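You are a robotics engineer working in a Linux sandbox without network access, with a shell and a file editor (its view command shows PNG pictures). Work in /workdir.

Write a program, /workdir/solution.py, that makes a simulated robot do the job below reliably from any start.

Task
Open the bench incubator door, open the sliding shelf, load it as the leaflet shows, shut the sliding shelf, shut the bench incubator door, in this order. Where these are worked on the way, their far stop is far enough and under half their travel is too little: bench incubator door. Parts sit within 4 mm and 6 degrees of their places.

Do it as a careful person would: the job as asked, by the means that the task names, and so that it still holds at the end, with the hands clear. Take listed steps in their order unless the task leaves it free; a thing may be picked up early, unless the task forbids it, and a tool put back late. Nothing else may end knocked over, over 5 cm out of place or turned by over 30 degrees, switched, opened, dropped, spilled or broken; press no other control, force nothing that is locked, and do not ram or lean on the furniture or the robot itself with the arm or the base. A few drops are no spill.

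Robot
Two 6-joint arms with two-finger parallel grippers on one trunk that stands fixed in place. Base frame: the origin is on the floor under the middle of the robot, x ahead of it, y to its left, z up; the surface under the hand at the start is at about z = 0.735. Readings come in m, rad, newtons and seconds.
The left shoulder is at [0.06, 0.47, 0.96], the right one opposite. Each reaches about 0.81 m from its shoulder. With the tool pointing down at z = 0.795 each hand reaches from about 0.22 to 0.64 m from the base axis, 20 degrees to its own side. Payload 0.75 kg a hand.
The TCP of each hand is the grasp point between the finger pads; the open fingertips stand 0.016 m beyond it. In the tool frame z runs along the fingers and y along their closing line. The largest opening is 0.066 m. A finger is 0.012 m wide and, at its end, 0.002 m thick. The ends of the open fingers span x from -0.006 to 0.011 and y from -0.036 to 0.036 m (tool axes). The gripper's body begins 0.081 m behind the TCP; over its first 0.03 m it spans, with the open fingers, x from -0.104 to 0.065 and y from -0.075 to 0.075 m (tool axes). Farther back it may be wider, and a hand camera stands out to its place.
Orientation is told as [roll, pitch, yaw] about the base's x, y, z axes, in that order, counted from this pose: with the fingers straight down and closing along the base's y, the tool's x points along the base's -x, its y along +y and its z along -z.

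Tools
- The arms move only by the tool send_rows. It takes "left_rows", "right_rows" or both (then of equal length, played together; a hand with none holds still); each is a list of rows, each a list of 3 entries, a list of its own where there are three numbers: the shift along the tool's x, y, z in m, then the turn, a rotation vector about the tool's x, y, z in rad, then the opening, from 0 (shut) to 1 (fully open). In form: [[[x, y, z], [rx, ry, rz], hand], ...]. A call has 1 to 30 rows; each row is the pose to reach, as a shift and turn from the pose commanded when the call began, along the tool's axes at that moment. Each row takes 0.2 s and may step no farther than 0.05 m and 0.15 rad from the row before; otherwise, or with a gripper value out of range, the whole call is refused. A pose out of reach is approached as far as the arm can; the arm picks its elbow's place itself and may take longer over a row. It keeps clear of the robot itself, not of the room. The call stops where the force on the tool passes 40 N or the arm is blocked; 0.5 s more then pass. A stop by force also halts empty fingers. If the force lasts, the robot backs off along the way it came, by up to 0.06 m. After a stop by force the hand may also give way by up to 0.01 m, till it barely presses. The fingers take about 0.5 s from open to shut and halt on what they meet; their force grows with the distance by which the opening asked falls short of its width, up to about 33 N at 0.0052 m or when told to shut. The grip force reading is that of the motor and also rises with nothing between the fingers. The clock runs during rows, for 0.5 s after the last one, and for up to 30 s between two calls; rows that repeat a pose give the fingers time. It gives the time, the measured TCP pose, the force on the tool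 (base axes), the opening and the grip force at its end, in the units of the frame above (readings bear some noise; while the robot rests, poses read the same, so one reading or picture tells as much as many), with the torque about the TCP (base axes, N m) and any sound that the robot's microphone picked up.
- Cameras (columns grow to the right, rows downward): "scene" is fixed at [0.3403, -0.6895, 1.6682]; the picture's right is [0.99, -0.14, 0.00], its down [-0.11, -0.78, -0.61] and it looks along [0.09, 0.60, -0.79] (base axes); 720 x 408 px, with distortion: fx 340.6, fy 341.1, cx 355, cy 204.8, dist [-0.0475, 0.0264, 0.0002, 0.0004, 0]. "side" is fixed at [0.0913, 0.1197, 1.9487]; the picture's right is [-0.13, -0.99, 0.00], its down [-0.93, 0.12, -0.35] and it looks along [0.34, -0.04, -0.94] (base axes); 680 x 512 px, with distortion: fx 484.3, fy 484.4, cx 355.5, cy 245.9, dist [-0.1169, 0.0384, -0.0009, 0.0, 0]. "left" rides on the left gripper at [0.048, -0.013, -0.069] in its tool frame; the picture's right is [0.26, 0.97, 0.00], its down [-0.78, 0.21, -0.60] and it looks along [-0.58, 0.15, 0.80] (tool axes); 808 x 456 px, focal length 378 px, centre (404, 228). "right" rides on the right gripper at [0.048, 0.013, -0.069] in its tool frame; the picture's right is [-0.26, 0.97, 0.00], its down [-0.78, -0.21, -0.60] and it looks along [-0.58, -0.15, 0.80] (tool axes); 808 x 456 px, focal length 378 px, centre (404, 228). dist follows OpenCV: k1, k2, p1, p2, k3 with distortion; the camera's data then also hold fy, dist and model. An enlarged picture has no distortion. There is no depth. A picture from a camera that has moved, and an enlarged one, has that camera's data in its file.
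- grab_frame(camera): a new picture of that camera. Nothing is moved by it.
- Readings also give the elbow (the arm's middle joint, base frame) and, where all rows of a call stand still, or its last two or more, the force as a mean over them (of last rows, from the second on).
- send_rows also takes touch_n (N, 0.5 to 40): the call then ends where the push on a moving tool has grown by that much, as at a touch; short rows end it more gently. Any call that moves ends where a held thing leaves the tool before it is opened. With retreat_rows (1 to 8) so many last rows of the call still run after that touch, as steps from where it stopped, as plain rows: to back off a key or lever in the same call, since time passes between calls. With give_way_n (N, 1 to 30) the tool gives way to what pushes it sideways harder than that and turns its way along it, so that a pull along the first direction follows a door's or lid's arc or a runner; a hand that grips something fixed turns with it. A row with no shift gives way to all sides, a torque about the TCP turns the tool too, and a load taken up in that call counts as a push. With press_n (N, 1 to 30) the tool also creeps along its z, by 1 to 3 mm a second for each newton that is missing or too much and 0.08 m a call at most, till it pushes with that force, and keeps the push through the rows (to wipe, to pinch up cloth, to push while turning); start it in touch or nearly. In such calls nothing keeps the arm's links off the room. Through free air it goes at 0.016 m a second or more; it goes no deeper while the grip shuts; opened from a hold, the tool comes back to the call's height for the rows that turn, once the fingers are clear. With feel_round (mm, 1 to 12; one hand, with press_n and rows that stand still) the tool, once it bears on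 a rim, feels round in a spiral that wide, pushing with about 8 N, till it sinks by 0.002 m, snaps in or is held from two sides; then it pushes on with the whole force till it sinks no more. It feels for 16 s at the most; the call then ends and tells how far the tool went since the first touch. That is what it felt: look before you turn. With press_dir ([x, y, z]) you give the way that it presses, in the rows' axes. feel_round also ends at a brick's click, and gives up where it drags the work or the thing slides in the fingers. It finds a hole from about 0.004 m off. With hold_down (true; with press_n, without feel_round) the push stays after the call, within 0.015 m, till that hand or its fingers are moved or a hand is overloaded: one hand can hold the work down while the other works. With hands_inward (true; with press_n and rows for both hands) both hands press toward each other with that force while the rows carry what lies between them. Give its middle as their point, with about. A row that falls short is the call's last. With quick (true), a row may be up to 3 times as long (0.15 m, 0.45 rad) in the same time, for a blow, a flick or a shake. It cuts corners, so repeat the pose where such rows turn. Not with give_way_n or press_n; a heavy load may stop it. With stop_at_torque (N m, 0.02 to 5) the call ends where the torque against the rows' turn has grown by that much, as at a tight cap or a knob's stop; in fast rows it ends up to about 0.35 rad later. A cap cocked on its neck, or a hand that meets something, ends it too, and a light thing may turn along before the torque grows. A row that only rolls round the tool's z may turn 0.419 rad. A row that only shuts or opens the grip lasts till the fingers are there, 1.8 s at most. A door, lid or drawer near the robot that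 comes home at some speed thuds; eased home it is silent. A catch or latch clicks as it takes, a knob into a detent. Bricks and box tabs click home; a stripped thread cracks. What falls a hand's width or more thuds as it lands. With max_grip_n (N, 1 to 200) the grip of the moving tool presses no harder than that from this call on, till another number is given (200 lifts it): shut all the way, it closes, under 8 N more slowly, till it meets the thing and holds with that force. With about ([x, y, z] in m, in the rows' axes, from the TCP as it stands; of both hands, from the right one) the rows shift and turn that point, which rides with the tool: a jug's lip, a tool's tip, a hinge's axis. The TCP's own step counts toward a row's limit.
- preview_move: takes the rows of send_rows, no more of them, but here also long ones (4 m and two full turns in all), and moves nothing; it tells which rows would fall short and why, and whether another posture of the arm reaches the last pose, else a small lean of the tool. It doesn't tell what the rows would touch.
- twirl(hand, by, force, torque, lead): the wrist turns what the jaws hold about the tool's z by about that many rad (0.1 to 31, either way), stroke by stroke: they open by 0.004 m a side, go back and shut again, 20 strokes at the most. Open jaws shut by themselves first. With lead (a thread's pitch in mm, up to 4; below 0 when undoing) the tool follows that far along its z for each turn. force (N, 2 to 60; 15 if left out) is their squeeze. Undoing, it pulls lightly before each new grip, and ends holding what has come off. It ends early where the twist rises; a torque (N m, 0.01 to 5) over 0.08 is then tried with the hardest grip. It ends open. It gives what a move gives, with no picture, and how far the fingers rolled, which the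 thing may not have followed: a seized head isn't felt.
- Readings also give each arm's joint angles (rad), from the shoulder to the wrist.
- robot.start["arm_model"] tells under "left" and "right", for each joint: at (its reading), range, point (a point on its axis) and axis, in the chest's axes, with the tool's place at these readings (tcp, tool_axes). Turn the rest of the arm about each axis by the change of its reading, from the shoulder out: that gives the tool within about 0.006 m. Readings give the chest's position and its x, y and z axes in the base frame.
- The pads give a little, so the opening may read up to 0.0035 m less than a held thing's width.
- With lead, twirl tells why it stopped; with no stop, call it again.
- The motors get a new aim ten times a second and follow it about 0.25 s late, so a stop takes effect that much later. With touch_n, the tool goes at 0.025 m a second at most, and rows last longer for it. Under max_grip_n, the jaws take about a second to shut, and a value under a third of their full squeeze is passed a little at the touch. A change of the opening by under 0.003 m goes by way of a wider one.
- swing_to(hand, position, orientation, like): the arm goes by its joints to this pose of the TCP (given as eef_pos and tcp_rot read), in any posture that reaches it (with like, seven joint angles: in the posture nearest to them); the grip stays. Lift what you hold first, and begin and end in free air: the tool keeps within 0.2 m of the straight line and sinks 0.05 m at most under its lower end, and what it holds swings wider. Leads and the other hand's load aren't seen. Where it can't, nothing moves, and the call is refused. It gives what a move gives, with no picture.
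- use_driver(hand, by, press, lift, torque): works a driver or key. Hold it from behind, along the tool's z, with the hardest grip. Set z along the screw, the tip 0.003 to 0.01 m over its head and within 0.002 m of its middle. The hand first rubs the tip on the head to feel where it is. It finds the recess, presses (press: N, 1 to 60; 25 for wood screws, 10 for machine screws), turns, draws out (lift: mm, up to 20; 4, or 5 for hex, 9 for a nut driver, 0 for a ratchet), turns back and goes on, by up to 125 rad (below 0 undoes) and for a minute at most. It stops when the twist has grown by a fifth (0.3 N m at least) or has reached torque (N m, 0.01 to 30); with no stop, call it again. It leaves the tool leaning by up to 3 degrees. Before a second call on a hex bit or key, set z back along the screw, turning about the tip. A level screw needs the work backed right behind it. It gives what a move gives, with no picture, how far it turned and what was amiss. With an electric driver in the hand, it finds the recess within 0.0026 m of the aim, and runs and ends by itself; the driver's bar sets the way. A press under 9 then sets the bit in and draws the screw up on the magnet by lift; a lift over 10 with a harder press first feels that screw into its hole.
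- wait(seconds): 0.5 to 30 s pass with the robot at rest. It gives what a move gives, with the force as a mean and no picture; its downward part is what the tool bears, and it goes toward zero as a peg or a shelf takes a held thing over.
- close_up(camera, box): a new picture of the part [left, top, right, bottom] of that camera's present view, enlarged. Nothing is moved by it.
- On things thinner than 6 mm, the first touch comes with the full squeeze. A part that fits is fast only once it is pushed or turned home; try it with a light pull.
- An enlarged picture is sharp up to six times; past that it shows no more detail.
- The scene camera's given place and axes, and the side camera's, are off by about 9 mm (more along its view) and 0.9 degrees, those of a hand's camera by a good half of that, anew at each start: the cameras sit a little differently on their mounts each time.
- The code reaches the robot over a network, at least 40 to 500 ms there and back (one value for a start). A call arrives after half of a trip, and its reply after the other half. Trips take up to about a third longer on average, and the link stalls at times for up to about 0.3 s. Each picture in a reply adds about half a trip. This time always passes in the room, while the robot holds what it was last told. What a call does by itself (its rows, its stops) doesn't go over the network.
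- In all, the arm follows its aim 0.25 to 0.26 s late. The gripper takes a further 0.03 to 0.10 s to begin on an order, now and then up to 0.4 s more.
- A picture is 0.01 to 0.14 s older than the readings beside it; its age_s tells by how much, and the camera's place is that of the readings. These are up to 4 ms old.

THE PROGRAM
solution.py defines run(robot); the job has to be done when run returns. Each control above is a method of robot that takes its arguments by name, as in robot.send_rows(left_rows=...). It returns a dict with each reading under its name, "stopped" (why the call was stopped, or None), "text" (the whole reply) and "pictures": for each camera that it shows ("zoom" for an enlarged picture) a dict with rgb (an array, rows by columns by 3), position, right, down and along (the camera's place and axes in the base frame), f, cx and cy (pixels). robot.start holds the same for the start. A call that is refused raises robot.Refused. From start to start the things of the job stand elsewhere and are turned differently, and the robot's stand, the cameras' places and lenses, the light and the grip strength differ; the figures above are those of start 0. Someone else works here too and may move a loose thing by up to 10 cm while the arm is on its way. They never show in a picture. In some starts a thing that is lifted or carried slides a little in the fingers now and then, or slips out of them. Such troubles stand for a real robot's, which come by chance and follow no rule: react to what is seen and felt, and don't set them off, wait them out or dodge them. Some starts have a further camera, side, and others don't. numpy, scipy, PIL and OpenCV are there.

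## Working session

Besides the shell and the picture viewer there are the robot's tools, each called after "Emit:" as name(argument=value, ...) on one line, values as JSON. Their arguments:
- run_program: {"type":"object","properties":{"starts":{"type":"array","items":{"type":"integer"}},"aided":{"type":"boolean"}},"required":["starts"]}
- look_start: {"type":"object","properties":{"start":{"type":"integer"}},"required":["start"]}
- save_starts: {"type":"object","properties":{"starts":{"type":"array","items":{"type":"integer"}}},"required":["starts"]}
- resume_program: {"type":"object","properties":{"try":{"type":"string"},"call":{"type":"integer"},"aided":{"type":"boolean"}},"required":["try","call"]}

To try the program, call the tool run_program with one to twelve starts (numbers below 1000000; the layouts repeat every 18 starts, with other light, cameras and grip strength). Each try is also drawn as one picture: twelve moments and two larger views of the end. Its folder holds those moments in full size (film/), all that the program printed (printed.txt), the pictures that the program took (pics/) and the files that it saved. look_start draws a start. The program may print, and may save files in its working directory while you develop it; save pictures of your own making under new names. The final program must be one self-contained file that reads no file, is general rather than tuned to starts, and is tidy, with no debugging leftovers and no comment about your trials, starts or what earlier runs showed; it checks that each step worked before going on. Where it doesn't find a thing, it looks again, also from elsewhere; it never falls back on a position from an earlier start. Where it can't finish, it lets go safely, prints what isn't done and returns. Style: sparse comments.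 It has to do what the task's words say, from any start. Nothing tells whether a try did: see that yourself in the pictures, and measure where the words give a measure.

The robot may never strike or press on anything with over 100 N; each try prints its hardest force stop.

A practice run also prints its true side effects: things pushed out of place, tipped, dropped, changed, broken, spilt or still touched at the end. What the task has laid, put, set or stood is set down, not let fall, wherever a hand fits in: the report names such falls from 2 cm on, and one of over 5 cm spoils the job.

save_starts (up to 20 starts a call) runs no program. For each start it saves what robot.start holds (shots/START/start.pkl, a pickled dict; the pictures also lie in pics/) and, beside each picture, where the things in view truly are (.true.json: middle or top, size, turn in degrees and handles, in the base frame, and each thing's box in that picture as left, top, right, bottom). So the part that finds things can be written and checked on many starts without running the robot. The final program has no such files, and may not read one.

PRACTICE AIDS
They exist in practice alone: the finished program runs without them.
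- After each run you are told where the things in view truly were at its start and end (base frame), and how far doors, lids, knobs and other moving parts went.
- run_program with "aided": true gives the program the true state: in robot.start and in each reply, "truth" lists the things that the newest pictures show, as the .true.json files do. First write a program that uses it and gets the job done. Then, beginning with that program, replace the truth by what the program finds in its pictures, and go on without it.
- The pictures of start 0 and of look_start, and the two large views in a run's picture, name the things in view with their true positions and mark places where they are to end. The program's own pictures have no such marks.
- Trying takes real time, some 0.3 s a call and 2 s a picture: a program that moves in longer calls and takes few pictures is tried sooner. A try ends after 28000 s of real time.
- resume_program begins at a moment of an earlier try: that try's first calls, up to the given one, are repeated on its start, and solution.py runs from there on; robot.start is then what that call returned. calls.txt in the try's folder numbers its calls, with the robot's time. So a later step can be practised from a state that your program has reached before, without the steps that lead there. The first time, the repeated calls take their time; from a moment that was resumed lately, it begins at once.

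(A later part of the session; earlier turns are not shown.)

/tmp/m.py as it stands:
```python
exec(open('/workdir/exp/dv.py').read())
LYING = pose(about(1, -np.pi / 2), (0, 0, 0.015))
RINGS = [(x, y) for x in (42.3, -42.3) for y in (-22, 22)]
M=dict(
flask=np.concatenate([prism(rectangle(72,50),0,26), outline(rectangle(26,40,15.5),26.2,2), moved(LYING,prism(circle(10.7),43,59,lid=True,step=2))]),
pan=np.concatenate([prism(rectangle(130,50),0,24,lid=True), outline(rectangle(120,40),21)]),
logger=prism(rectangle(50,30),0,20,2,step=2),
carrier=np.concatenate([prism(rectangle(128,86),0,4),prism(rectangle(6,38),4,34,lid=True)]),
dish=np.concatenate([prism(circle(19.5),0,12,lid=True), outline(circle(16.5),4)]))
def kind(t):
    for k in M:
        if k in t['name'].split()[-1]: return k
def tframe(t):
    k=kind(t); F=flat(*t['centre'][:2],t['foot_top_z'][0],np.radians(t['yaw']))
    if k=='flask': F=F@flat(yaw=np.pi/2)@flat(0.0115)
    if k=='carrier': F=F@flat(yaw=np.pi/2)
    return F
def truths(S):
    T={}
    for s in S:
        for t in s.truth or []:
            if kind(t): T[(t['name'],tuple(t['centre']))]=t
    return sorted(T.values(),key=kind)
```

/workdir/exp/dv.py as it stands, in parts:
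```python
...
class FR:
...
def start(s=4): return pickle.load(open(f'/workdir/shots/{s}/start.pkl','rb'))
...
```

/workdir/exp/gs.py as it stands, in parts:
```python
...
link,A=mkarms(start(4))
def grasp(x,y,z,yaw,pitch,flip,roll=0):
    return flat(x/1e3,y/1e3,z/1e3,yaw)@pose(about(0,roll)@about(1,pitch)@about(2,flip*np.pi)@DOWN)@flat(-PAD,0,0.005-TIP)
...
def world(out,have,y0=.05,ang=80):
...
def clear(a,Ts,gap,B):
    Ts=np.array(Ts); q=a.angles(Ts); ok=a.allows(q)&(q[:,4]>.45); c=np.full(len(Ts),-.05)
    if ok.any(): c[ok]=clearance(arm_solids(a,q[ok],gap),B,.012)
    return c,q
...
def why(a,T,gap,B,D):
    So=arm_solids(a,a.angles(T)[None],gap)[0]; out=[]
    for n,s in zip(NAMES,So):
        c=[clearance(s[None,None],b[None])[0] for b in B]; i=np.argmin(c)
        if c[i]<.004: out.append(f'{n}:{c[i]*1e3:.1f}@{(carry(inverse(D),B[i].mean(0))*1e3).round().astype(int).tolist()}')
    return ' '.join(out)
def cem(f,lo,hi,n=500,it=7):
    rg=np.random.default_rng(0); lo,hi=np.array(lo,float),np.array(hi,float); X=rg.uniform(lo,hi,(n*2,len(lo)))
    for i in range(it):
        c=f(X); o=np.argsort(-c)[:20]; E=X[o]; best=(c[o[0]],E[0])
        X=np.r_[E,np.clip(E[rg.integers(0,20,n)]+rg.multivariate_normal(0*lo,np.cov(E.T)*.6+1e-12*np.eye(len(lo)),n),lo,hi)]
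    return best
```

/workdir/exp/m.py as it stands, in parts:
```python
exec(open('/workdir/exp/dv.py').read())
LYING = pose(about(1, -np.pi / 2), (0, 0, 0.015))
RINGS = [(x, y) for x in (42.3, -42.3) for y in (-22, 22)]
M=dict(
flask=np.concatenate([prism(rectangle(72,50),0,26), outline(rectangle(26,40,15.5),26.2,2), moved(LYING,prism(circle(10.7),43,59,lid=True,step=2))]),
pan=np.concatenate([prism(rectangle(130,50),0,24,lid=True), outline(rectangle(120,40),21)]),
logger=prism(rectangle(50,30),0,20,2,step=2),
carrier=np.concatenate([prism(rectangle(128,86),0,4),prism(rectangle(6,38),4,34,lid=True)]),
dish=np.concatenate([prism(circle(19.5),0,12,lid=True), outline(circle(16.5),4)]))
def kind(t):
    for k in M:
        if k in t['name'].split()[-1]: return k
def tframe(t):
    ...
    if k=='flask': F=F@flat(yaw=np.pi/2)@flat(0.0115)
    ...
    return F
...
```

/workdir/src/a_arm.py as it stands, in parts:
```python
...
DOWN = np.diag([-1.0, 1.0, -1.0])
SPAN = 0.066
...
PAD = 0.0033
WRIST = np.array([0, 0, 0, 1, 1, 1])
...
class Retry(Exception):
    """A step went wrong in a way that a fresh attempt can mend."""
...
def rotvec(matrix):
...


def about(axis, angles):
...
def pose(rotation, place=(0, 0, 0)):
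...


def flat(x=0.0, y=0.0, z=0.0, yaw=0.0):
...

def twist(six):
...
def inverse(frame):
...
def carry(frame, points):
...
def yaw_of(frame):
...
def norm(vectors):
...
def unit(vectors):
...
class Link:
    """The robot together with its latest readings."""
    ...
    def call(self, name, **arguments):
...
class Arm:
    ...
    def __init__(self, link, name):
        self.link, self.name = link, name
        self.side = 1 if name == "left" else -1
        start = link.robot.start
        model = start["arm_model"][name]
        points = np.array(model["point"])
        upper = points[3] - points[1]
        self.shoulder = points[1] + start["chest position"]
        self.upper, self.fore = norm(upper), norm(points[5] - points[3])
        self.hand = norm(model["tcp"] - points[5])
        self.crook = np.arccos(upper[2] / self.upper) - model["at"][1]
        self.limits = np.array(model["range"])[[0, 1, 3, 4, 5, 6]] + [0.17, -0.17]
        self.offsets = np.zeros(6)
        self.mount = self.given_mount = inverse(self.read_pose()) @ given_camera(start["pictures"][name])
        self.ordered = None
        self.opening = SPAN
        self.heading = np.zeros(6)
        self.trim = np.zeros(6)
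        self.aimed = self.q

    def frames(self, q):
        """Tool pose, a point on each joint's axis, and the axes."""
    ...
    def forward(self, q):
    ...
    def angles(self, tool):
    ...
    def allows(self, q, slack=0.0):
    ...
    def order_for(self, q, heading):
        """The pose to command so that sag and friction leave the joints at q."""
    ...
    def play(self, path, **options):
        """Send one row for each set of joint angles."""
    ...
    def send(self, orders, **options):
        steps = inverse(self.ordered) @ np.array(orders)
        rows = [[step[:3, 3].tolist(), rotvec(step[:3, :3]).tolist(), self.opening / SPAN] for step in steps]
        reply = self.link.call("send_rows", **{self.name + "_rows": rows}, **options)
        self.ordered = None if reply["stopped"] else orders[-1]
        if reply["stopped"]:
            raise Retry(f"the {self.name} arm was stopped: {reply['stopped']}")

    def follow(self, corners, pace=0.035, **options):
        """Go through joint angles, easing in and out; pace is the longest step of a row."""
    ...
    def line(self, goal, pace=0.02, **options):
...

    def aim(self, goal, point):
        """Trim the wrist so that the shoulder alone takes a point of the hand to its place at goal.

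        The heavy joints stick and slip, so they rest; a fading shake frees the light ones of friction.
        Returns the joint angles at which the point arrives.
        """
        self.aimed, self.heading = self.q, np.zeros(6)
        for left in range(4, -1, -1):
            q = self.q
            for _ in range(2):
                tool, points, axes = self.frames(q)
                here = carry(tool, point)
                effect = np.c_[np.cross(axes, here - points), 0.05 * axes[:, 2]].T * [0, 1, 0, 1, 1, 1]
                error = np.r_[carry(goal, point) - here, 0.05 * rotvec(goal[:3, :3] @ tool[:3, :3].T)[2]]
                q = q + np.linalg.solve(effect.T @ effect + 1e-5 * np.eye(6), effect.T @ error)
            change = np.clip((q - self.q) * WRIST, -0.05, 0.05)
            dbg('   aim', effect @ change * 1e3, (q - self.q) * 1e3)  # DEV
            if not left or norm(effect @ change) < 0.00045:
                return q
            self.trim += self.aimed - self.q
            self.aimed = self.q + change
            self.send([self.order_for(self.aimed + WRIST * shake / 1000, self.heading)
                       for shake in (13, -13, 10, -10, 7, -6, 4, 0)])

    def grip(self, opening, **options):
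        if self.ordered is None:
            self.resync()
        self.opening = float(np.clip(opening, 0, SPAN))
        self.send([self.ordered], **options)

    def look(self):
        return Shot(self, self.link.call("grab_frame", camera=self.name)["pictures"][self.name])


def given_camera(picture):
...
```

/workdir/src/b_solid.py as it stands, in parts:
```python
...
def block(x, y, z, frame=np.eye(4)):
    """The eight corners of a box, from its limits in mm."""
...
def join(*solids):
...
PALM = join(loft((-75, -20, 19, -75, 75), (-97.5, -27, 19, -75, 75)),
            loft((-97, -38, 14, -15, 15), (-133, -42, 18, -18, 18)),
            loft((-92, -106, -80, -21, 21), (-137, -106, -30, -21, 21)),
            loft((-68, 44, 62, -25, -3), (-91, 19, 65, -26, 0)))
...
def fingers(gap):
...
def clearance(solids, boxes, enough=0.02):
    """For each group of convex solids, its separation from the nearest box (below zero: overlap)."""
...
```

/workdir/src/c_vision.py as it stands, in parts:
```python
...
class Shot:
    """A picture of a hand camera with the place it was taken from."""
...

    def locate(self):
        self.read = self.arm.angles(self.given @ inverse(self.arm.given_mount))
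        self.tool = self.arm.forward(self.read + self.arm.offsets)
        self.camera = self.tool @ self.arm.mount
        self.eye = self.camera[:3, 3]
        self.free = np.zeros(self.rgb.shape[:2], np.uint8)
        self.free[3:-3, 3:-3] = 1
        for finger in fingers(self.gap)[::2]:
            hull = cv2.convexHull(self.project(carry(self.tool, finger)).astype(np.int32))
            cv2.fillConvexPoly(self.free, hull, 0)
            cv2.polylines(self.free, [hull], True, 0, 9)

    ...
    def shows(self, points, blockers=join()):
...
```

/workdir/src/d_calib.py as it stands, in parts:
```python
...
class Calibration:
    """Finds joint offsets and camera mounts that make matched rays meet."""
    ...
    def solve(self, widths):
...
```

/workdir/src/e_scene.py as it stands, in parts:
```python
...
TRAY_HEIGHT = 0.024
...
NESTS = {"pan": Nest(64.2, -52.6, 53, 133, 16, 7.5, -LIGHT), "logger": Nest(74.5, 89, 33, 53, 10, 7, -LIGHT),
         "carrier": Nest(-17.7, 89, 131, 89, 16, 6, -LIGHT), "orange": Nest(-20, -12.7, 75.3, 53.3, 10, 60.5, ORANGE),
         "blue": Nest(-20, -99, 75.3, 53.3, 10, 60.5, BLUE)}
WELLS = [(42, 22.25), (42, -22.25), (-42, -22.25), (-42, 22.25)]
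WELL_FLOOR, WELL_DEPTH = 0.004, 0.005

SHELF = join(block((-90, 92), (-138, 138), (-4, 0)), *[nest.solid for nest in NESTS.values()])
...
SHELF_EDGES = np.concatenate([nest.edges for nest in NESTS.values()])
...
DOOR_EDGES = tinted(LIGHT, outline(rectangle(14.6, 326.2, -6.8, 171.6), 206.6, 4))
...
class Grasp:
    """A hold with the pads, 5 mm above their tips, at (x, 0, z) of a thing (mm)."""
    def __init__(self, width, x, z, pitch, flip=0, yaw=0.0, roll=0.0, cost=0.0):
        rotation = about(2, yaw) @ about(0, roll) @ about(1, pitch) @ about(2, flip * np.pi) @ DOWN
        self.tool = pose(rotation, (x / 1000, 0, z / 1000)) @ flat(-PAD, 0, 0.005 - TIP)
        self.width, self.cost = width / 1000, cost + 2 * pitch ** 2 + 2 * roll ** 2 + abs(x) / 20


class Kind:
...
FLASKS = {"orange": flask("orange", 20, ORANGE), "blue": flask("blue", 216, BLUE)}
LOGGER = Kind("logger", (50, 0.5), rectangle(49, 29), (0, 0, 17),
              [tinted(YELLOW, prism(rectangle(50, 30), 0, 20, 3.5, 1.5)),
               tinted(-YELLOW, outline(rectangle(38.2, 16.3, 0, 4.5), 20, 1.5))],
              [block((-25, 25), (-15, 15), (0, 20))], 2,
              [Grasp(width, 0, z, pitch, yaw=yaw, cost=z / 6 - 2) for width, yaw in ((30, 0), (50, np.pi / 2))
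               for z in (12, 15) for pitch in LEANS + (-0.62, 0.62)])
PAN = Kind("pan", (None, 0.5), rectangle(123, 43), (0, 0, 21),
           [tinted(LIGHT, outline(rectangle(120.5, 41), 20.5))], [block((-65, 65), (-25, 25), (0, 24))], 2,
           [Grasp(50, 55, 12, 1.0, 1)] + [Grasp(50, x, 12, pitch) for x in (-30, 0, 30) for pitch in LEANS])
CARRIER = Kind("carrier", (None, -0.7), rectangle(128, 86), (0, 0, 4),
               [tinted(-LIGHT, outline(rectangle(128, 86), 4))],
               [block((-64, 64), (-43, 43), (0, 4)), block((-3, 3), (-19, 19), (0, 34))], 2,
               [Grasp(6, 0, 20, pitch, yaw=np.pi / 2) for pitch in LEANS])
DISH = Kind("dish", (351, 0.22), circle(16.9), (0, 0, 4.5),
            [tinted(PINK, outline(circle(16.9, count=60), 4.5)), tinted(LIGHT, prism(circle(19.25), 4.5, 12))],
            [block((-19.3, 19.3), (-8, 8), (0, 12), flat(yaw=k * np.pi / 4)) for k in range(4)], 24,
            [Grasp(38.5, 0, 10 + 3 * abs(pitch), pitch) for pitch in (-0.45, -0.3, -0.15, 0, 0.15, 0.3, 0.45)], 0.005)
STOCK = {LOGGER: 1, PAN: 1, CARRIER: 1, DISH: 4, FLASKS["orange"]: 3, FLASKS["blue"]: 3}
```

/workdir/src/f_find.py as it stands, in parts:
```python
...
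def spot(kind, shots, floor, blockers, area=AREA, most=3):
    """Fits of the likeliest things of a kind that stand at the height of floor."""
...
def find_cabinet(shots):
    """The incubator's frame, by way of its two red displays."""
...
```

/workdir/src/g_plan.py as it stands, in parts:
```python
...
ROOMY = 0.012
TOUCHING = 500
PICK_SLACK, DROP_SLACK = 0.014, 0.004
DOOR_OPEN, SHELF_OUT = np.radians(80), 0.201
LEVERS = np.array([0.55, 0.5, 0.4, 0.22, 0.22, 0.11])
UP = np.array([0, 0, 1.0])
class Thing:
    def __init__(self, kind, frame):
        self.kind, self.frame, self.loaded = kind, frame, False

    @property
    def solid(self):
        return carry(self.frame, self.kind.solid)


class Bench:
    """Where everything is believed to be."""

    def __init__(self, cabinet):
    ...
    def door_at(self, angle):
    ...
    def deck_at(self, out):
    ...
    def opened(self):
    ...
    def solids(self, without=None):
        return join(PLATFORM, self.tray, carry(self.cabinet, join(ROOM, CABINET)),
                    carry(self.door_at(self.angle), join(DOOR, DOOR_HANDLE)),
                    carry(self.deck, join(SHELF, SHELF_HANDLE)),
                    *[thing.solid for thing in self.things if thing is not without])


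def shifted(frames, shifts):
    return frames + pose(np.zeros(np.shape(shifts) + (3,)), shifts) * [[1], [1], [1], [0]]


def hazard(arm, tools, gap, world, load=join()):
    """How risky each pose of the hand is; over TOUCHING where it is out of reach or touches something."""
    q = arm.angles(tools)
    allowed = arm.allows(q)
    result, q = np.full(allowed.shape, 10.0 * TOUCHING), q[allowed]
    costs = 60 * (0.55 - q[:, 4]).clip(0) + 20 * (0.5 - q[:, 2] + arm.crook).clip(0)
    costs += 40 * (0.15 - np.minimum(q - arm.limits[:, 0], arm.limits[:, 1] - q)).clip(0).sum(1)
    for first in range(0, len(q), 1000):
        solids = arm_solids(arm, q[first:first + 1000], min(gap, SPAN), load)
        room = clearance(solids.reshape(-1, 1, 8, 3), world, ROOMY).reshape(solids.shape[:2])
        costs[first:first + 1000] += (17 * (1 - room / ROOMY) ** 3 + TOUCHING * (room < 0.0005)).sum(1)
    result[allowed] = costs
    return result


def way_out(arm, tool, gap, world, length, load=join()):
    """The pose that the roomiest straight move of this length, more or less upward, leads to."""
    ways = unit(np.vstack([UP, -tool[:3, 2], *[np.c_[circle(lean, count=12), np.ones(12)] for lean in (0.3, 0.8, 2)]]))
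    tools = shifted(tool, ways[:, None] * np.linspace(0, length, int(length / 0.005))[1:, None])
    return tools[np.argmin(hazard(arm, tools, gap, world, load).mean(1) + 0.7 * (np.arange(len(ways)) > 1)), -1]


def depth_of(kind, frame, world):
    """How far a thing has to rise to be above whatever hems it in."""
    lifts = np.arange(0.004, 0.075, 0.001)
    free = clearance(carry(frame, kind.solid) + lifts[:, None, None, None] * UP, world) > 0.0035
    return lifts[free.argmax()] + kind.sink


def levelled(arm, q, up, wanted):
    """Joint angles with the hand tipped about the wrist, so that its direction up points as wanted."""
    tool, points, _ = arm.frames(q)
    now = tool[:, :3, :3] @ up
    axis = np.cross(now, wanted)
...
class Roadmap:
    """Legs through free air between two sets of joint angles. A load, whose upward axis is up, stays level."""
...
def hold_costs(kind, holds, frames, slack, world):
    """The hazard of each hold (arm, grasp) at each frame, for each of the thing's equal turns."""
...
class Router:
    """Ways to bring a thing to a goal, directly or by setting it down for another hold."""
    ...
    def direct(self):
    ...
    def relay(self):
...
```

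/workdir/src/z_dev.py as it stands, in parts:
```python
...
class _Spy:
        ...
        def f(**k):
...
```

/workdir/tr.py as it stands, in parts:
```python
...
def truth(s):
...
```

```bash
cd /workdir && cat > /tmp/pan.py <<'E'
exec(open('/workdir/exp/gs.py').read())
W=[world(.2,['logger'][:k],y0) for y0,k in ((.05,0),(0,0))]
def P(p,D):
        x,z,pitch,roll,yaw,dy=p; nod=7.5/(115.5-dy)
        return D@NESTS['pan'].frame@flat(yaw=np.pi/2)@flat(dy/1e3-.065,.025,0,yaw)@pose(about(1,-nod)@about(0,-roll))@flat(.065,-.025)
T=lambda p,D:P(p,D)@grasp(p[0],0,p[1],0,p[2],1)
for p in ((55,12,1.0,0,.105,25),(55,12,1.0,0,.12,28),(55,12,.92,0,.12,28),(55,12,.85,0,.12,28),(55,12,.92,0,.13,32),(55,12,1.,0,.13,32)):
    for D,B in W:
        for h in (0,.004):
            t=flat(z=h)@T(p,D); print(p,h,clear(A[0],[t],.054,B)[0]*1e3,A[0].angles(t),why(A[0],t,.054,B,D))
print(A[0].limits,A[1].limits)
E
OMP_NUM_THREADS=1 python3 /tmp/pan.py
```

```text
(55, 12, 1.0, 0, 0.105, 25) 0 [1.86] [-0.51  0.65  1.6  -1.29  0.74  1.9 ] f-:3.9@[19, 10, 30] rail:3.8@[204, 0, 134] wmot:1.9@[204, 0, 134]
(55, 12, 1.0, 0, 0.105, 25) 0.004 [-0.17] [-0.51  0.64  1.6  -1.28  0.74  1.89] f-:3.9@[19, 10, 30] rail:-0.2@[204, 0, 134] wmot:1.8@[204, 0, 134]
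(55, 12, 1.0, 0, 0.105, 25) 0 [2.4] [-0.6   0.72  1.46 -1.24  0.69  1.77] f-:3.9@[19, 10, 30] rail:3.8@[204, 0, 134] wmot:2.4@[204, 0, 134]
(55, 12, 1.0, 0, 0.105, 25) 0.004 [-0.17] [-0.6   0.71  1.46 -1.23  0.69  1.76] f-:3.9@[19, 10, 30] rail:-0.2@[204, 0, 134] wmot:2.5@[204, 0, 134]
(55, 12, 1.0, 0, 0.12, 28) 0 [3.3] [-0.51  0.63  1.62 -1.3   0.72  1.91] rail:3.3@[204, 0, 134]
(55, 12, 1.0, 0, 0.12, 28) 0.004 [-0.7] [-0.51  0.62  1.62 -1.29  0.73  1.9 ] rail:-0.7@[204, 0, 134]
(55, 12, 1.0, 0, 0.12, 28) 0 [3.3] [-0.6   0.7   1.48 -1.25  0.67  1.78] rail:3.3@[204, 0, 134]
(55, 12, 1.0, 0, 0.12, 28) 0.004 [-0.7] [-0.6   0.7   1.48 -1.24  0.68  1.76] rail:-0.7@[204, 0, 134]
(55, 12, 0.92, 0, 0.12, 28) 0 [-1.82] [-0.53  0.62  1.59 -1.14  0.7   1.75] rail:-1.8@[204, 0, 134]
(55, 12, 0.92, 0, 0.12, 28) 0.004 [-5.82] [-0.53  0.62  1.58 -1.13  0.71  1.74] rail:-5.8@[204, 0, 134]
(55, 12, 0.92, 0, 0.12, 28) 0 [-1.82] [-0.62  0.7   1.44 -1.07  0.67  1.6 ] rail:-1.8@[204, 0, 134]
(55, 12, 0.92, 0, 0.12, 28) 0.004 [-5.82] [-0.62  0.69  1.44 -1.06  0.68  1.59] rail:-5.8@[204, 0, 134]
(55, 12, 0.85, 0, 0.12, 28) 0 [-5.81] [-0.55  0.62  1.55 -0.99  0.7   1.6 ] rail:-5.8@[204, 0, 134]
(55, 12, 0.85, 0, 0.12, 28) 0.004 [-9.81] [-0.55  0.61  1.55 -0.98  0.71  1.59] rail:-9.8@[204, 0, 134]
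(55, 12, 0.85, 0, 0.12, 28) 0 [-5.81] [-0.64  0.7   1.39 -0.92  0.69  1.44] rail:-5.8@[204, 0, 134]
(55, 12, 0.85, 0, 0.12, 28) 0.004 [-9.81] [-0.64  0.7   1.39 -0.91  0.69  1.43] rail:-9.8@[204, 0, 134]
(55, 12, 0.92, 0, 0.13, 32) 0 [-2.56] [-0.53  0.61  1.61 -1.14  0.7   1.75] rail:-2.6@[204, 0, 134]
(55, 12, 0.92, 0, 0.13, 32) 0.004 [-6.56] [-0.53  0.6   1.6  -1.13  0.7   1.74] rail:-6.6@[204, 0, 134]
(55, 12, 0.92, 0, 0.13, 32) 0 [-2.56] [-0.62  0.69  1.46 -1.08  0.66  1.6 ] rail:-2.6@[204, 0, 134]
(55, 12, 0.92, 0, 0.13, 32) 0.004 [-6.56] [-0.62  0.68  1.46 -1.07  0.67  1.59] rail:-6.6@[204, 0, 134]
(55, 12, 1.0, 0, 0.13, 32) 0 [2.54] [-0.51  0.62  1.64 -1.31  0.72  1.92] rail:2.5@[204, 0, 134]
(55, 12, 1.0, 0, 0.13, 32) 0.004 [-1.46] [-0.51  0.61  1.64 -1.3   0.72  1.9 ] rail:-1.5@[204, 0, 134]
(55, 12, 1.0, 0, 0.13, 32) 0 [2.54] [-0.6   0.69  1.51 -1.26  0.67  1.78] rail:2.5@[204, 0, 134]
(55, 12, 1.0, 0, 0.13, 32) 0.004 [-1.46] [-0.6   0.68  1.51 -1.25  0.67  1.77] rail:-1.5@[204, 0, 134]
[[-2.88  2.88]
 [-1.65  1.05]
 [ 0.2   2.94]
 [-2.88  2.88]
 [-1.66  2.03]
 [-2.88  2.88]] [[-2.88  2.88]
 [-1.65  1.05]
 [ 0.2   2.94]
 [-2.88  2.88]
 [-1.66  2.03]
 [-2.88  2.88]]
```

```bash
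cd /workdir && cat > /tmp/pan.py <<'E'
exec(open('/workdir/exp/gs.py').read())
W=[world(out,['logger'][:k],y0) for y0,k,out in ((.05,0,.2),(0,0,.2))]
def P(p,D):
        x,z,pitch,roll,yaw,nod,dy=p
        return D@NESTS['pan'].frame@flat(yaw=np.pi/2)@flat(dy/1e3-.065,0,0,yaw)@flat(.1155-dy/1e3,.025,.0075)@pose(about(1,-nod)@about(0,-roll))@flat(dy/1e3-.0505,-.025)
T=lambda p,D:P(p,D)@grasp(p[0],0,p[1],0,p[2],1)
HAND=join(fingers(.06),PALM).reshape(-1,3)
low=lambda p:carry(grasp(p[0],0,p[1],0,p[2],1),HAND)[:,2].min()
for dy in (11,16,22,25,28):
  for rm in (1e-4,.1):
      c,p=cem(lambda X:np.min([clear(A[0],[flat(z=h)@T(p,D) for p in X],.054,B)[0] for D,B in W for h in (0,.004)],0)+3*np.minimum(0,np.array([low(p) for p in X])-.007),[45,10,.7,0,.03,0,dy],[55,16,1.15,rm,.15,.05,dy+1e-3],200,7)
      D,B=W[0]
      print(dy,round(c*1e3,1),p*[1,1,1,57.3,57.3,57.3,1],why(A[0],T(p,D),.054,B,D))
E
OMP_NUM_THREADS=1 python3 /tmp/pan.py
```

```text
11 -2.6 [54.99 14.38  0.93  0.    4.94  0.69 11.  ] f-:-2.6@[14, 15, 30] rail:3.6@[204, 0, 134] wmot:-2.4@[204, 0, 134]
11 -0.7 [55.   15.18  1.01  3.72  3.61  0.13 11.  ] f-:-0.6@[14, 15, 30] rail:3.3@[204, 0, 134] wmot:-0.2@[204, 155, 32]
16 -0.2 [54.81 14.24  1.    0.    5.28  0.81 16.  ] f-:-0.2@[14, 15, 30] wmot:0.0@[204, 155, 32]
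16 0.4 [53.57 14.16  1.    3.02  4.23  0.21 16.  ] f-:0.4@[19, 10, 30] wmot:0.8@[204, 155, 32]
22 1.9 [55.   14.26  0.96  0.    5.89  0.04 22.  ] f-:1.9@[19, 10, 30] wmot:2.0@[204, 155, 32]
22 2.5 [55.   14.86  1.    1.74  5.38  0.   22.  ] f-:2.5@[19, 10, 30] wmot:3.0@[204, 155, 32]
25 2.8 [54.84 14.82  1.    0.    6.18  0.9  25.  ] f-:2.8@[19, 10, 30] wmot:3.1@[204, 155, 32]
25 3.3 [55.   14.64  1.    1.31  5.85  0.   25.  ] f-:3.3@[19, 10, 30]
28 3.5 [53.66 16.    0.99  0.01  6.42  0.   28.  ] f-:3.5@[19, 10, 30]
28 4.1 [55.   14.11  1.01  0.37  6.28  0.96 28.  ] 
```

```bash
cd /workdir && python3 - <<'E'
p='/workdir/src/a_arm.py'; s=open(p).read()
a=s.index("    def aim(self, goal, point):"); b=s.index("    def grip(self")
s=s[:a]+'''    def relax(self):
        """Order the pose that the arm has, so that it stops pushing."""
        self.aimed, self.heading = self.q, np.zeros(6)
        self.play([self.aimed])

    def aim(self, goal, point):
        """Trim the wrist so that the shoulder alone takes a point of the hand to its place at goal.

        The heavy joints stick and slip, so they rest; a fading shake frees the light ones of friction.
        """
        self.aimed, self.heading = self.q, np.zeros(6)
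        for done in range(5):
            q = self.q
            for _ in range(2):
                tool, points, axes = self.frames(q)
                here = carry(tool, point)
                effect = np.c_[np.cross(axes, here - points), 0.05 * axes[:, 2]].T * [0, 1, 0, 1, 1, 1]
                error = np.r_[carry(goal, point) - here, 0.05 * rotvec(goal[:3, :3] @ tool[:3, :3].T)[2]]
                q = q + np.linalg.solve(effect.T @ effect + 1e-4 * np.eye(6), effect.T @ error)
            change = np.clip((q - self.q) * WRIST, -0.05, 0.05)
            dbg('      aim', effect @ change * 1e3, (q - self.q) * 1e3)  # DEV
            if done and norm(effect @ change) < 0.0003 + 0.0001 * done:
                break
            self.trim += self.aimed - self.q
            self.aimed = self.q + change
            self.send([self.order_for(self.aimed + WRIST * shake / 1000, self.heading)
                       for shake in (13, -13, 10, -10, 7, -6, 4, 0)])

    def dip(self, height):
        """Lower the hand to a height by the shoulder alone."""
        tool = self.forward(self.aimed)
        self.follow(self.aimed + np.eye(6)[1] * (tool[2, 3] - height) / norm((tool[:3, 3] - self.shoulder)[:2]), 0.003)

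'''+s[b:]
s=s.replace('''    def look(self):
        return Shot(self, self.link.call("grab_frame", camera=self.name)["pictures"][self.name])
''','''    def look(self):
        self.shot = Shot(self, self.link.call("grab_frame", camera=self.name)["pictures"][self.name])
        return self.shot
''')
s=s.replace("        self.ordered = None\n        self.opening","        self.ordered = self.shot = None\n        self.opening")
s=s.replace('''        if reply["stopped"]:
            raise Retry''','''        if reply["stopped"]:
            self.aimed = self.q
            raise Retry''')
open(p,'w').write(s)
p='/workdir/src/c_vision.py'; s=open(p).read()
s=s.replace('''        self.tool = self.arm.forward(self.read + self.arm.offsets)
        self.camera = self.tool @ self.arm.mount
        self.eye = self.camera[:3, 3]
''','''        self.stand(self.arm.forward(self.read + self.arm.offsets))
''')
s=s.replace('''    def locate(self):''','''    def stand(self, tool):
        self.tool, self.camera = tool, tool @ self.arm.mount
        self.eye = self.camera[:3, 3]
        return self

    def locate(self):''')
open(p,'w').write(s)
p='/workdir/src/e_scene.py'; s=open(p).read()
s=s.replace("Grasp(50, 55, 12, 1.0, 1)","Grasp(50, 55, 14, 1.0, 1)")
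open(p,'w').write(s)
E
cat > src/h_hand.py <<'E'


# ---------------------------------------------------------------- handling

GOOD_FIT = 0.33
GAZES = np.array([about(2, yaw) @ about(1, lean) @ about(0, roll) @ DOWN for yaw in np.arange(16) * np.pi / 8
                  for lean in (-0.35, 0, 0.3, 0.6) for roll in (-0.35, 0, 0.35)])


class Hand(Arm):
    """An arm that knows the bench and handles the things on it."""

    def __init__(self, link, name):
        super().__init__(link, name)
        self.rest = flat(0.27, self.side * 0.45, 1.05) @ pose(DOWN)
        self.bench = self.other = self.thing = self.held = self.width = None

    @property
    def load(self):
        return carry(self.held, self.thing.kind.solid) if self.thing else join()

    def park(self):
        if norm((self.tool - self.rest)[:3, 3]) > 0.02:
            self.travel(self.rest)

    def travel(self, tool):
        if tool is not self.rest:
            self.other.park()
        self.trim = np.zeros(6)
        gap, up, pace = (self.width, self.held[:3, 2], 0.03) if self.thing else (self.opening, None, 0.04)
        for leg in Roadmap(self, [self.aimed, self.angles(tool)], gap, self.bench.solids(self.thing),
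                           self.load, up).legs():
            self.follow(leg[1:], pace)

    def clear_of(self, tool, length):
        gap = self.width if self.thing else self.opening
        return way_out(self, tool, gap, self.bench.solids(self.thing), length, self.load)

    def views(self, points, without=None):
        """Pictures of these points, each from another side."""
        sight = carry(self.mount, np.outer((0.17, 0.22, 0.28), unit(np.array([0, -0.3, 1]))))
        tools = np.concatenate([pose(GAZES, points.mean(0) - GAZES @ reach) for reach in sight])
        tools = tools[hazard(self, tools, SPAN, self.bench.solids(), roomy=0.03) < 1]
        blockers, sights = self.bench.solids(without), (tools @ self.mount)[:, :3, 3] - points.mean(0)
        shown = np.array([copy.copy(self.shot).stand(tool).shows(points, blockers).mean() for tool in tools])
        merit = shown + 0.7 * unit(sights)[:, 2] - norm(sights)
        while (shown > 0.3).any():
            effort = norm((self.angles(tools) - self.aimed) * LEVERS)
            best = np.argmax(merit - 0.4 * effort + (shown > 0.3) * 100)
            self.travel(tools[best])
            yield self.look()
            shown[best] = 0
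            merit -= 0.5 * np.exp(-(norm(unit(sights) - unit(sights[best])) / 0.4) ** 2)

    def find_again(self, thing):
        """Look at a thing where it is believed to be."""
        for shot in itertools.islice(self.views(thing.points, thing), 3):
            if self.bench.refit(thing, [shot], 0.008):
                return shot
        thing.lost = True
        raise Retry(f"the {thing.kind.name} is not where it was")

    def reach(self, tool, tolerance=0.002):
        self.line(tool, 0.012)
        for _ in range(2):
            dbg('      reach', (self.tool - tool)[:3, 3] * 1e3)  # DEV
            if norm((self.tool - tool)[:3, 3]) < tolerance:
                return
            self.trim += 0.7 * (self.aimed - self.q).clip(-0.012, 0.012)
            self.play([self.aimed] * 2)
        if norm((self.tool - tool)[:3, 3]) > 0.005:
            raise Retry(f"something is in the way of the {self.name} hand")

    def pick(self, thing, grasp):
        kind, before = thing.kind, thing.frame
        shots = [self.find_again(thing)]
        world = self.bench.solids(thing)
        hold = kind.turns[hold_costs(kind, [(self, grasp)], thing.frame, PICK_SLACK, world).argmin()] @ grasp.tool
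        self.opening = min(SPAN, grasp.width + PICK_SLACK)
        self.travel(self.clear_of(thing.frame @ hold, 0.035))
        if not self.bench.confirms(thing, self.look()):
            thing.lost = True
            raise Retry(f"the {kind.name} has moved")
        self.bench.refit(thing, shots + [self.shot], 0.003)
        self.reach(thing.frame @ hold)
        self.grip(0)
        dbg('    gripped', kind.name, self.gap, grasp.width)  # DEV
        if not -0.005 < self.gap - grasp.width < 0.003:
            self.grip(grasp.width + PICK_SLACK)
            raise Retry(f"the grip missed the {kind.name}")
        slip = inverse(self.tool) @ thing.frame @ hold
        self.held = twist(np.r_[slip[:3, 3] * [1, 0, 1], rotvec(slip[:3, :3]) * [0, 1, 0]]) @ inverse(hold)
        self.thing, self.width = thing, grasp.width
        self.line(shifted(self.forward(self.aimed), (depth_of(kind, thing.frame, world) + 0.002) * UP), 0.008)
        self.line(self.clear_of(self.forward(self.aimed), 0.025), 0.012)
        self.see_load()

    def see_load(self):
        """Measure how the thing lies between the fingers."""
        if self.gap < self.width - 0.005:
            raise Retry(f"the {self.thing.kind.name} slipped out")
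        shot = self.look()
        fit = Fit(self.thing.kind.edges, shot.tool @ self.held, [shot], [0.006, 0.001, 0.006, 0.01, 0.15, 0.01],
                  self.bench.solids(self.thing), shot.tool)
        dbg('    load', self.thing.kind.name, round(fit.support, 2), fit.count, fit.change * 1e3, self.gap, 'before', off(self.thing.kind, shot.tool @ self.held), 'after', off(self.thing.kind, fit.frame))  # DEV
        if fit.support > GOOD_FIT:
            self.held = inverse(shot.tool) @ fit.frame
        return shot

    def bring(self, frame):
        """Carry the load to just above a frame. Returns the equal turn of the thing that suits, and the depth."""
        kind, world = self.thing.kind, self.bench.solids(self.thing)
        turned = kind.turns[hazard(self, frame @ kind.turns @ inverse(self.held), self.width + DROP_SLACK, world).argmin()]
        depth = depth_of(kind, frame, world)
        self.travel(self.clear_of(self.holding_at(frame @ turned, depth), 0.025))
        self.see_load()
        self.line(self.holding_at(frame @ turned, depth), 0.008)
        return turned, depth

    def holding_at(self, frame, lift=0.0):
        tool = frame @ inverse(self.held)
        if hazard(self, tool, self.width, self.bench.solids(self.thing)) > TOUCHING:
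            raise Retry(f"the hand has no room to set the {self.thing.kind.name} down as it is held")
        return shifted(tool, lift * UP)

    def above(self, frame):
        return (self.tool @ self.held - frame)[2, 3]

    def set_down(self, frame, slack=PICK_SLACK):
        frame = frame @ self.bring(frame)[0]
        for press in (0.001, 0.003):
            self.line(self.holding_at(frame, -press), 0.005)
            if self.above(frame) < 0.001:
                break
        dbg('    down', self.above(frame) * 1e3)  # DEV
        if self.above(frame) > 0.004:
            raise Retry(f"the {self.thing.kind.name} met something on its way down")
        self.release(slack, 0.035)

    def insert(self, seat):
        kind = self.thing.kind
        turned, depth = self.bring(seat.frame(self.bench))
        for attempt in range(4):
            seat.refine(self.bench, self.see_load(), carry(self.tool, self.load), self.thing)
            frame = seat.frame(self.bench) @ turned
            self.aim(self.holding_at(frame, depth - 0.005), self.held[:3, 3])
            entered = max(depth - 0.013, -0.002)
            self.dip(self.holding_at(frame, entered)[2, 3])
            dbg('    dipped', depth, (self.tool @ self.held - frame)[:3, 3] * 1e3)  # DEV
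            if self.above(frame) < depth - 0.007:
                self.line(self.holding_at(frame, -0.002), 0.008)
                dbg('    lowered', (self.tool @ self.held - frame)[:3, 3] * 1e3)  # DEV
                if self.above(frame) < 0.003:
                    return self.release(DROP_SLACK, 0.03 + depth)
            self.line(self.holding_at(frame, depth + 0.001), 0.008)
        raise Retry(f"the {kind.name} does not go into its place")

    def release(self, slack, length):
        self.relax()
        self.thing.frame, self.thing = self.tool @ self.held, None
        self.grip(self.width + slack)
        self.line(self.clear_of(self.forward(self.aimed), length), 0.012)
E
python3 - <<'E'
p='/workdir/src/g_plan.py'; s=open(p).read()
s=s.replace("def hazard(arm, tools, gap, world, load=join()):","def hazard(arm, tools, gap, world, load=join(), roomy=ROOMY):")
s=s.replace("world, ROOMY).reshape","world, roomy).reshape").replace("room / ROOMY","room / roomy")
s=s.replace('''        self.kind, self.frame, self.loaded = kind, frame, False
''','''        self.kind, self.frame, self.lost = kind, frame, False
''')
s=s.replace('''        return carry(self.frame, self.kind.solid)
''','''        return carry(self.frame, self.kind.solid)

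    @property
    def points(self):
        return carry(self.frame, self.kind.edges[::5, 0])
''')
s=s.replace('''if thing is not without])
''','''if thing is not without])

    def fit(self, thing, shots, doubt):
        spread = [doubt, doubt, 0.002, 0, 0, 0 if thing.kind.round else 20 * doubt]
        fit = Fit(thing.kind.edges, thing.frame, shots, spread, self.solids(thing))
        dbg('    fit', thing.kind.name, len(shots), round(fit.support, 2), fit.count, fit.change * 1e3, 'off', off(thing.kind, fit.frame))  # DEV
        return fit

    def refit(self, thing, shots, doubt):
        fit = self.fit(thing, shots, doubt)
        if fit.support > GOOD_FIT:
            thing.frame = fit.frame
        return fit.support > GOOD_FIT

    def confirms(self, thing, shot):
        fit = self.fit(thing, [shot], 0.003)
        return fit.count < 30 or fit.support > 0.6 * GOOD_FIT


class Seat:
    """A place in the leaflet's load, on the shelf or on what is in another seat."""

    def __init__(self, kind, nest, offset, base=None):
        self.kind, self.nest, self.offset, self.base, self.thing = kind, NESTS[nest], offset, base, None

    def frame(self, bench):
        if self.base and self.base.thing:
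            return self.base.thing.frame @ self.offset
        return bench.deck @ self.nest.frame @ self.offset

    def goal(self, bench):
        """Where the hand leaves the thing. The wrist has no room above the pan's seat, so it goes down beside it."""
        beside = flat(-0.035, 0, self.nest.height, 0.115) @ flat(0.065)
        return self.frame(bench) @ (beside if self.kind is PAN else np.eye(4))

    def refine(self, bench, shot, load, thing):
        blockers = join(load, bench.solids(thing))
        fit = Fit(SHELF_EDGES, bench.deck, [shot], [0.003, 0.003, 0, 0, 0, 0], blockers)
        dbg('    deck', round(fit.support, 2), fit.count, fit.change * 1e3, off(None, fit.frame))  # DEV


def leaflet():
    carrier, across = Seat(CARRIER, "carrier", flat()), flat(yaw=np.pi / 2)
    return [Seat(PAN, "pan", across), Seat(LOGGER, "logger", across), carrier,
            *[Seat(DISH, "carrier", flat(x / 1000, y / 1000, 0.004), carrier) for x, y in WELLS],
            *[Seat(kind, name, flat(z=0.026 * level)) for name, kind in FLASKS.items() for level in range(3)]]
''')
open(p,'w').write(s)
p='/workdir/src/e_scene.py'; s=open(p).read()
s=s.replace("WELLS = [(42, 22.25), (42, -22.25), (-42, -22.25), (-42, 22.25)]\nWELL_FLOOR, WELL_DEPTH = 0.004, 0.005\n","WELLS = [(42, 22.25), (42, -22.25), (-42, -22.25), (-42, 22.25)]\n")
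open(p,'w').write(s)
E
cat > src/i_job.py <<'E'


# ---------------------------------------------------------------- the job

SURVEY = ((0.33, 0.99, 1.2, 0.15), (0.29, 1.04, 0.1, -0.4), (0.26, 0.95, -0.4, 0.0),
          (0.37, 1.04, -1.4, -0.15), (0.42, 1.05, -2.7, 0.15))
DOOR_HOLD = flat(-0.047, 0.31, 0.179) @ pose(DOWN) @ flat(-PAD)
SHELF_HOLD = flat(-0.108, 0.031, 0.0245) @ pose(about(1, -0.9) @ DOWN) @ flat(-PAD, 0, -0.008)
RELAY_AREA = block((-310, -150), (-170, 200), (0, 50))


class Job:
    def __init__(self, robot):
        link = Link(robot)
        self.hands = self.left, self.right = Hand(link, "left"), Hand(link, "right")
        self.left.other, self.right.other = self.right, self.left
        self.bench, self.seats = None, leaflet()

    def sweep(self):
        shots = []
        self.right.follow(self.right.angles(self.right.rest), 0.045)
        for hand in self.hands:
            for row, y in enumerate((0.01, 0.15, 0.29, 0.43)):
                for x, z, yaw, lean in SURVEY[::(-1) ** (row + 1)]:
                    q = hand.angles(flat(x, hand.side * y, z, hand.side * (yaw + 0.2 * row - 0.3))
                                    @ pose(about(1, lean) @ DOWN))
                    if hand.allows(q, 0.04):
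                        hand.follow(q, 0.045)
                        shots.append(hand.look())
            hand.follow(hand.angles(hand.rest), 0.045)
        return shots

    def survey(self):
        shots = self.sweep()
        Calibration(self.hands, shots)
        self.take_stock(shots)

    def take_stock(self, shots):
        cabinet = find_cabinet(shots)
        if cabinet is None:
            raise Retry("the incubator was not found")
        bench = Bench(cabinet)
        blockers = bench.solids()
        for kind, count in STOCK.items():
            floor = bench.floor + TRAY_HEIGHT * (kind in FLASKS.values())
            fits = sorted(spot(kind, shots, floor, blockers, most=count + 1), key=lambda fit: -fit.support)
            dbg('found', kind.name, [(round(float(f.score), 2), round(float(f.support), 2)) for f in fits])  # DEV
            if len(fits) < count or fits[count - 1].support < GOOD_FIT:
                raise Retry(f"a {kind.name} was not found")
            bench.things += [Thing(kind, fit.frame) for fit in fits[:count]]
        flasks = join(*[thing.solid for thing in bench.things if thing.kind in FLASKS.values()]).reshape(-1, 3) * 1000
        bench.floor = np.median([thing.frame[2, 3] - TRAY_HEIGHT * (thing.kind in FLASKS.values()) for thing in bench.things])
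        bench.tray = block(*np.c_[flasks.min(0) - 20, flasks.max(0) + 20][:2], (0, 1000 * (bench.floor + TRAY_HEIGHT)))
        self.bench = self.left.bench = self.right.bench = bench

    def swing_door(self, hand, angle, beyond=()):
        """Lead the door by its handle to an angle, then through further ones till it stays behind."""
        bench = self.bench

        def lead(to, pace):
            angles = np.linspace(bench.angle, to, 12)[1:]
            hand.follow(hand.angles([bench.door_at(a) @ DOOR_HOLD for a in angles]), pace)
            handle = (inverse(bench.door_at(to)) @ hand.tool)[:2, 3]
            bench.angle = to - (handle[0] - DOOR_HOLD[0, 3] - slip) / handle[1]
            dbg('   door', np.degrees([to, bench.angle]), hand.link.readings[hand.name + '_wrist_force'])  # DEV

        hand.opening = 0.036
        hold = bench.door_at(bench.angle) @ DOOR_HOLD
        hand.travel(shifted(hold, 0.06 * UP))
        hand.reach(hold)
        hand.grip(0)
        if not 0.008 < hand.gap < 0.015:
            raise Retry("the grip missed the door's handle")
        slip = -(inverse(hold) @ hand.tool)[0, 3]
        lead(angle, 0.012)
        for further in beyond:
            lead(further, 0.003)
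            if abs(bench.angle - further) > 0.014:
                break
        hand.relax()
        hand.grip(0.036)
        hand.line(shifted(hand.forward(hand.aimed), 0.06 * UP))
        self.see_door(hand)

    def see_door(self, hand):
        bench = self.bench
        frame = bench.door_at(bench.angle)
        for shot in itertools.islice(hand.views(carry(frame, DOOR_EDGES[DOOR_EDGES[:, 0, 1] > 0.2, 0])), 3):
            fit = Fit(DOOR_EDGES, frame, [shot], [0, 0, 0, 0, 0, 0.06], bench.solids())
            dbg('   see door', round(fit.support, 2), fit.count, np.degrees([bench.angle, bench.angle + fit.change[5]]), moving())  # DEV
            if fit.support > GOOD_FIT:
                bench.angle += fit.change[5]
                return

    def halfway(self):
        """The angle of the door at which its handle is as near to one arm as to the other."""
        return min(np.linspace(0.3, 1.2, 30), key=lambda angle: abs((self.bench.door_at(angle) @ DOOR_HOLD)[1, 3]))

    def open_door(self):
        if self.bench.angle < self.halfway() - 0.1:
            self.swing_door(self.left, self.halfway())
        self.swing_door(self.right, np.radians(77), np.radians(np.arange(78, 96, 0.7)))
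        if self.bench.angle < np.radians(78):
            raise Retry("the door is not open far enough")

    def slide_shelf(self, out, beyond):
        """Lead the shelf by its handle, then through further places till it stays behind."""
        bench, hand = self.bench, self.left
        hand.opening = 0.03
        hold = bench.deck @ SHELF_HOLD
        hand.travel(hold @ flat(z=-0.05))
        hand.reach(hold)
        hand.grip(0)
        if not 0.005 < hand.gap < 0.013:
            raise Retry("the grip missed the shelf's handle")
        slip = (hand.tool - hold)[0, 3]
        for to in (out, *beyond):
            hand.line(bench.deck_at(to) @ SHELF_HOLD, 0.01 if to == out else 0.003)
            bench.deck = bench.deck_at(to + slip - (hand.tool - bench.deck_at(to) @ SHELF_HOLD)[0, 3])
            dbg('   shelf', to, bench.out, hand.link.readings[hand.name + '_wrist_force'])  # DEV
            if to != out and abs(bench.out - to) > 0.008:
                break
        hand.relax()
        hand.grip(0.03)
        hand.line(hand.clear_of(hand.forward(hand.aimed), 0.045))
        self.see_shelf()

    def see_shelf(self):
        bench = self.bench
        shots = list(itertools.islice(self.left.views(carry(bench.deck, SHELF_EDGES[::20, 0] + 0.002 * UP)), 3))
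        fit = Fit(SHELF_EDGES, bench.deck, shots, [0.012, 0.003, 0.002, 0, 0, 0.01], bench.solids())
        dbg('   see shelf', round(fit.support, 2), fit.count, fit.change * 1e3, off(None, fit.frame), moving())  # DEV
        if fit.support > GOOD_FIT:
            bench.deck = fit.frame

    def open_shelf(self):
        self.slide_shelf(0.19, np.arange(0.196, 0.24, 0.003))
        if self.bench.out < 0.197:
            raise Retry("the shelf is not out far enough")

    def shut_shelf(self):
        self.slide_shelf(0.006, np.arange(0.002, -0.02, -0.003))

    def shut_door(self):
        if self.bench.angle > self.halfway() + 0.1:
            self.swing_door(self.right, self.halfway())
        self.swing_door(self.left, np.radians(2), np.radians(np.arange(1, -3, -0.7)))
        if self.bench.angle > np.radians(1):
            raise Retry("the door is not shut")

    def loose(self, kind):
        return [thing for thing in self.bench.things
                if thing.kind is kind and all(seat.thing is not thing for seat in self.seats)]

    def make_room(self):
        """Move aside what the open door and shelf would cover."""
        bench, later = self.bench, self.bench.opened()
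        keep_clear = carry(bench.cabinet, RELAY_AREA)
        for seat in self.seats[:4]:
            for thing in self.loose(seat.kind):
                covered = Router(self.hands, thing, seat.goal(later), later, later).here.min() > 40
                if covered or clearance(thing.solid[None], keep_clear)[0] < 0:
                    move = Router(self.hands, thing, seat.goal(later), bench, later, keep_clear).relay()
                    say(move)  # DEV
                    if move.cost > TOUCHING:
                        raise Retry(f"there is no way to move the {thing.kind.name} aside")
                    move.arm.pick(thing, move.grasp)
                    move.arm.set_down(move.spot)

    def fill(self, seat):
        bench = self.bench
        for _ in range(4):
            routers = [Router(self.hands, thing, seat.goal(bench), bench, bench) for thing in self.loose(seat.kind)]
            move = min((router.direct() for router in routers), key=lambda move: move.cost)
            if move.cost > min(TOUCHING, routers[0].there.min() + 40):
                move = min([move] + [router.relay() for router in routers], key=lambda move: move.cost)
            say(move)  # DEV
            if move.cost > TOUCHING:
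                raise Retry(f"there is no way to bring the {seat.kind.name} to its place")
            move.arm.pick(move.thing, move.grasp)
            if move.spot is not None:
                move.arm.set_down(move.spot)
                continue
            if seat.kind is PAN:
                move.arm.set_down(seat.goal(bench), DROP_SLACK)
            else:
                move.arm.insert(seat)
            return self.settle(seat, move.thing, move.arm)
        raise Retry(f"the {seat.kind.name} gets no nearer to its place")

    def settle(self, seat, thing, hand):
        shots = list(itertools.islice(hand.views(thing.points, thing), 2))
        fit = Fit(thing.kind.edges, thing.frame, shots, [0.005, 0.005, 0.005, 0.1, 0.1, 0 if thing.kind.round else 0.1], self.bench.solids(thing))
        dbg('    settle', round(fit.support, 2), fit.count, fit.change * 1e3, off(thing.kind, fit.frame), 'seat', off(thing.kind, seat.frame(self.bench)))  # DEV
        thing.frame = min(fit.frame @ thing.kind.turns, key=lambda frame: abs(yaw_of(inverse(frame) @ seat.frame(self.bench))))
        seat.thing = thing
E
cat > exp/mock.py <<'E'
exec(open('/workdir/exp/m.py').read())
sys.path.insert(0,'/workdir'); import tr
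V=int(os.environ.get('V',0))
def dbg(*a):
    if V>1: print(*a)
def off(*a): return ''
def moving(): return ''
def say(m):
    ST['moves']+=1; ST['worst']=max(ST['worst'],m.cost)
    if V: print(f'{time.process_time():.0f}s',m.thing.kind.name,m.arm.name,round(m.cost),m.grasp.args,m.thing.frame[:2,3],None if m.spot is None else (m.spot[:2,3],round(yaw_of(m.spot),2)),flush=True)
def kind_of(t):
    return {'dish':DISH,'pan':PAN,'logger':LOGGER,'carrier':CARRIER}.get(kind(t)) or FLASKS['orange' if 'orange' in t['name'] else 'blue']
Hand.q=property(lambda s:getattr(s,'aimed',np.zeros(6)))
Hand.gap=property(lambda s:s.opening if s.opening>0 else s.next_gap)
def _play(s,path,**k): ST['rows']+=len(path)+5; s.aimed=path[-1]
Hand.play=_play
Hand.send=lambda s,o,**k:None
Hand.resync=lambda s:None
Hand.aim=lambda s,g,p:None
Hand.look=lambda s:(ST.__setitem__('pics',ST['pics']+1),s.shot.stand(s.tool))[1]
class Fit:
    def __init__(s,e,g,*a,**k): s.frame,s.support,s.count,s.change=g,.7,100,np.zeros(6)
_pick=Hand.pick
def pick(s,t,g): s.next_gap=g.width; _pick(s,t,g)
Hand.pick=pick
_sd=Hand.set_down
def sd(s,f,*a): t=s.thing; _sd(s,f,*a); t.frame=f
Hand.set_down=sd
def settle(s,seat,t,h): t.frame=seat.frame(s.bench); seat.thing=t
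Job.settle=settle
_legs=Roadmap.search
def legs(s,n,m):
    t=time.process_time(); r=_legs(s,n,m)
    if V and (m<.02 or time.process_time()-t>1): print('      search',m,len(r),round(time.process_time()-t,1),s.at_ends*1e3)
    if r: ST['margin']=min(ST['margin'],m)
    return r
Roadmap.search=legs
def mkjob(n):
    global ST; ST=dict(rows=0,pics=0,moves=0,worst=0,margin=1)
    st=start(n); J=Job(FR(st)); T=tr.truth(n); y0=[t for t in T if 'door' in t['name']][0]['pivot'][1]+.17
    b=Bench(flat(.51,y0,.735)); b.things=[Thing(kind_of(t),tframe(t)) for t in T if kind(t)]
    fl=join(*[t.solid for t in b.things if t.kind in FLASKS.values()]).reshape(-1,3)*1000
    b.tray=block(*np.c_[fl.min(0)-20,fl.max(0)+20][:2],(0,759))
    J.bench=J.left.bench=J.right.bench=b
    for h in J.hands: h.aimed=h.angles(h.rest); h.shot=Shot(h,st['pictures'][h.name]); h.next_gap=.011
    return J
def whole(n):
    J=mkjob(n); t=time.process_time()
    def g():
        for h in J.hands: h.next_gap=.011
    try:
        J.make_room(); g(); J.open_door(); J.bench.angle=DOOR_OPEN; J.slide_shelf(.2,[])
        for s in J.seats: J.fill(s)
        g(); J.slide_shelf(0,[]); J.shut_door(); r='ok'
    except Retry as e: r=e
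    print(n,r,ST,round(time.process_time()-t),flush=True)
Job.open_door=lambda s:(s.swing_door(s.left,s.halfway()),s.swing_door(s.right,DOOR_OPEN))
if __name__=='__main__':
    for n in sys.argv[1:]: whole(int(n))
E
python3 - <<'E'
p='/workdir/src/e_scene.py'; s=open(p).read()
s=s.replace("""+ abs(x) / 20
""","""+ abs(x) / 20
        self.args = (width, x, round(z), pitch, flip, round(yaw, 1), roll)  # DEV
""")
open(p,'w').write(s)
E
V=1 OMP_NUM_THREADS=1 timeout 550 python3 exp/mock.py 4
```

```text
1s pan left 76 (50, 30, 12, 0, 0, 0.0, 0.0) [0.38 0.09] (array([0.3 , 0.63]), np.float64(2.75))
      search 0.02 5 1.6 [13.64 17.13]
5s dish left 45 (38.5, 0, 11, 0.3, 0, 0.0, 0.0) [ 0.35 -0.03] (array([0.42, 0.2 ]), np.float64(0.0))
      search 0.015 2 0.2 [30.   14.68]
7s pan left 29 (50, 55, 14, 1.0, 1, 0.0, 0.0) [0.3  0.63] None
      search 0.015 0 0.8 [ 17.03 -13.09]
      search 0.012 0 0.9 [ 17.03 -13.09]
      search 0.008 0 1.0 [ 17.03 -13.09]
      search 0.005 0 0.9 [ 17.03 -13.09]
4 no free way for the left arm {'rows': 974, 'pics': 16, 'moves': 3, 'worst': np.float64(75.57762057550494), 'margin': 0.015} 11
```

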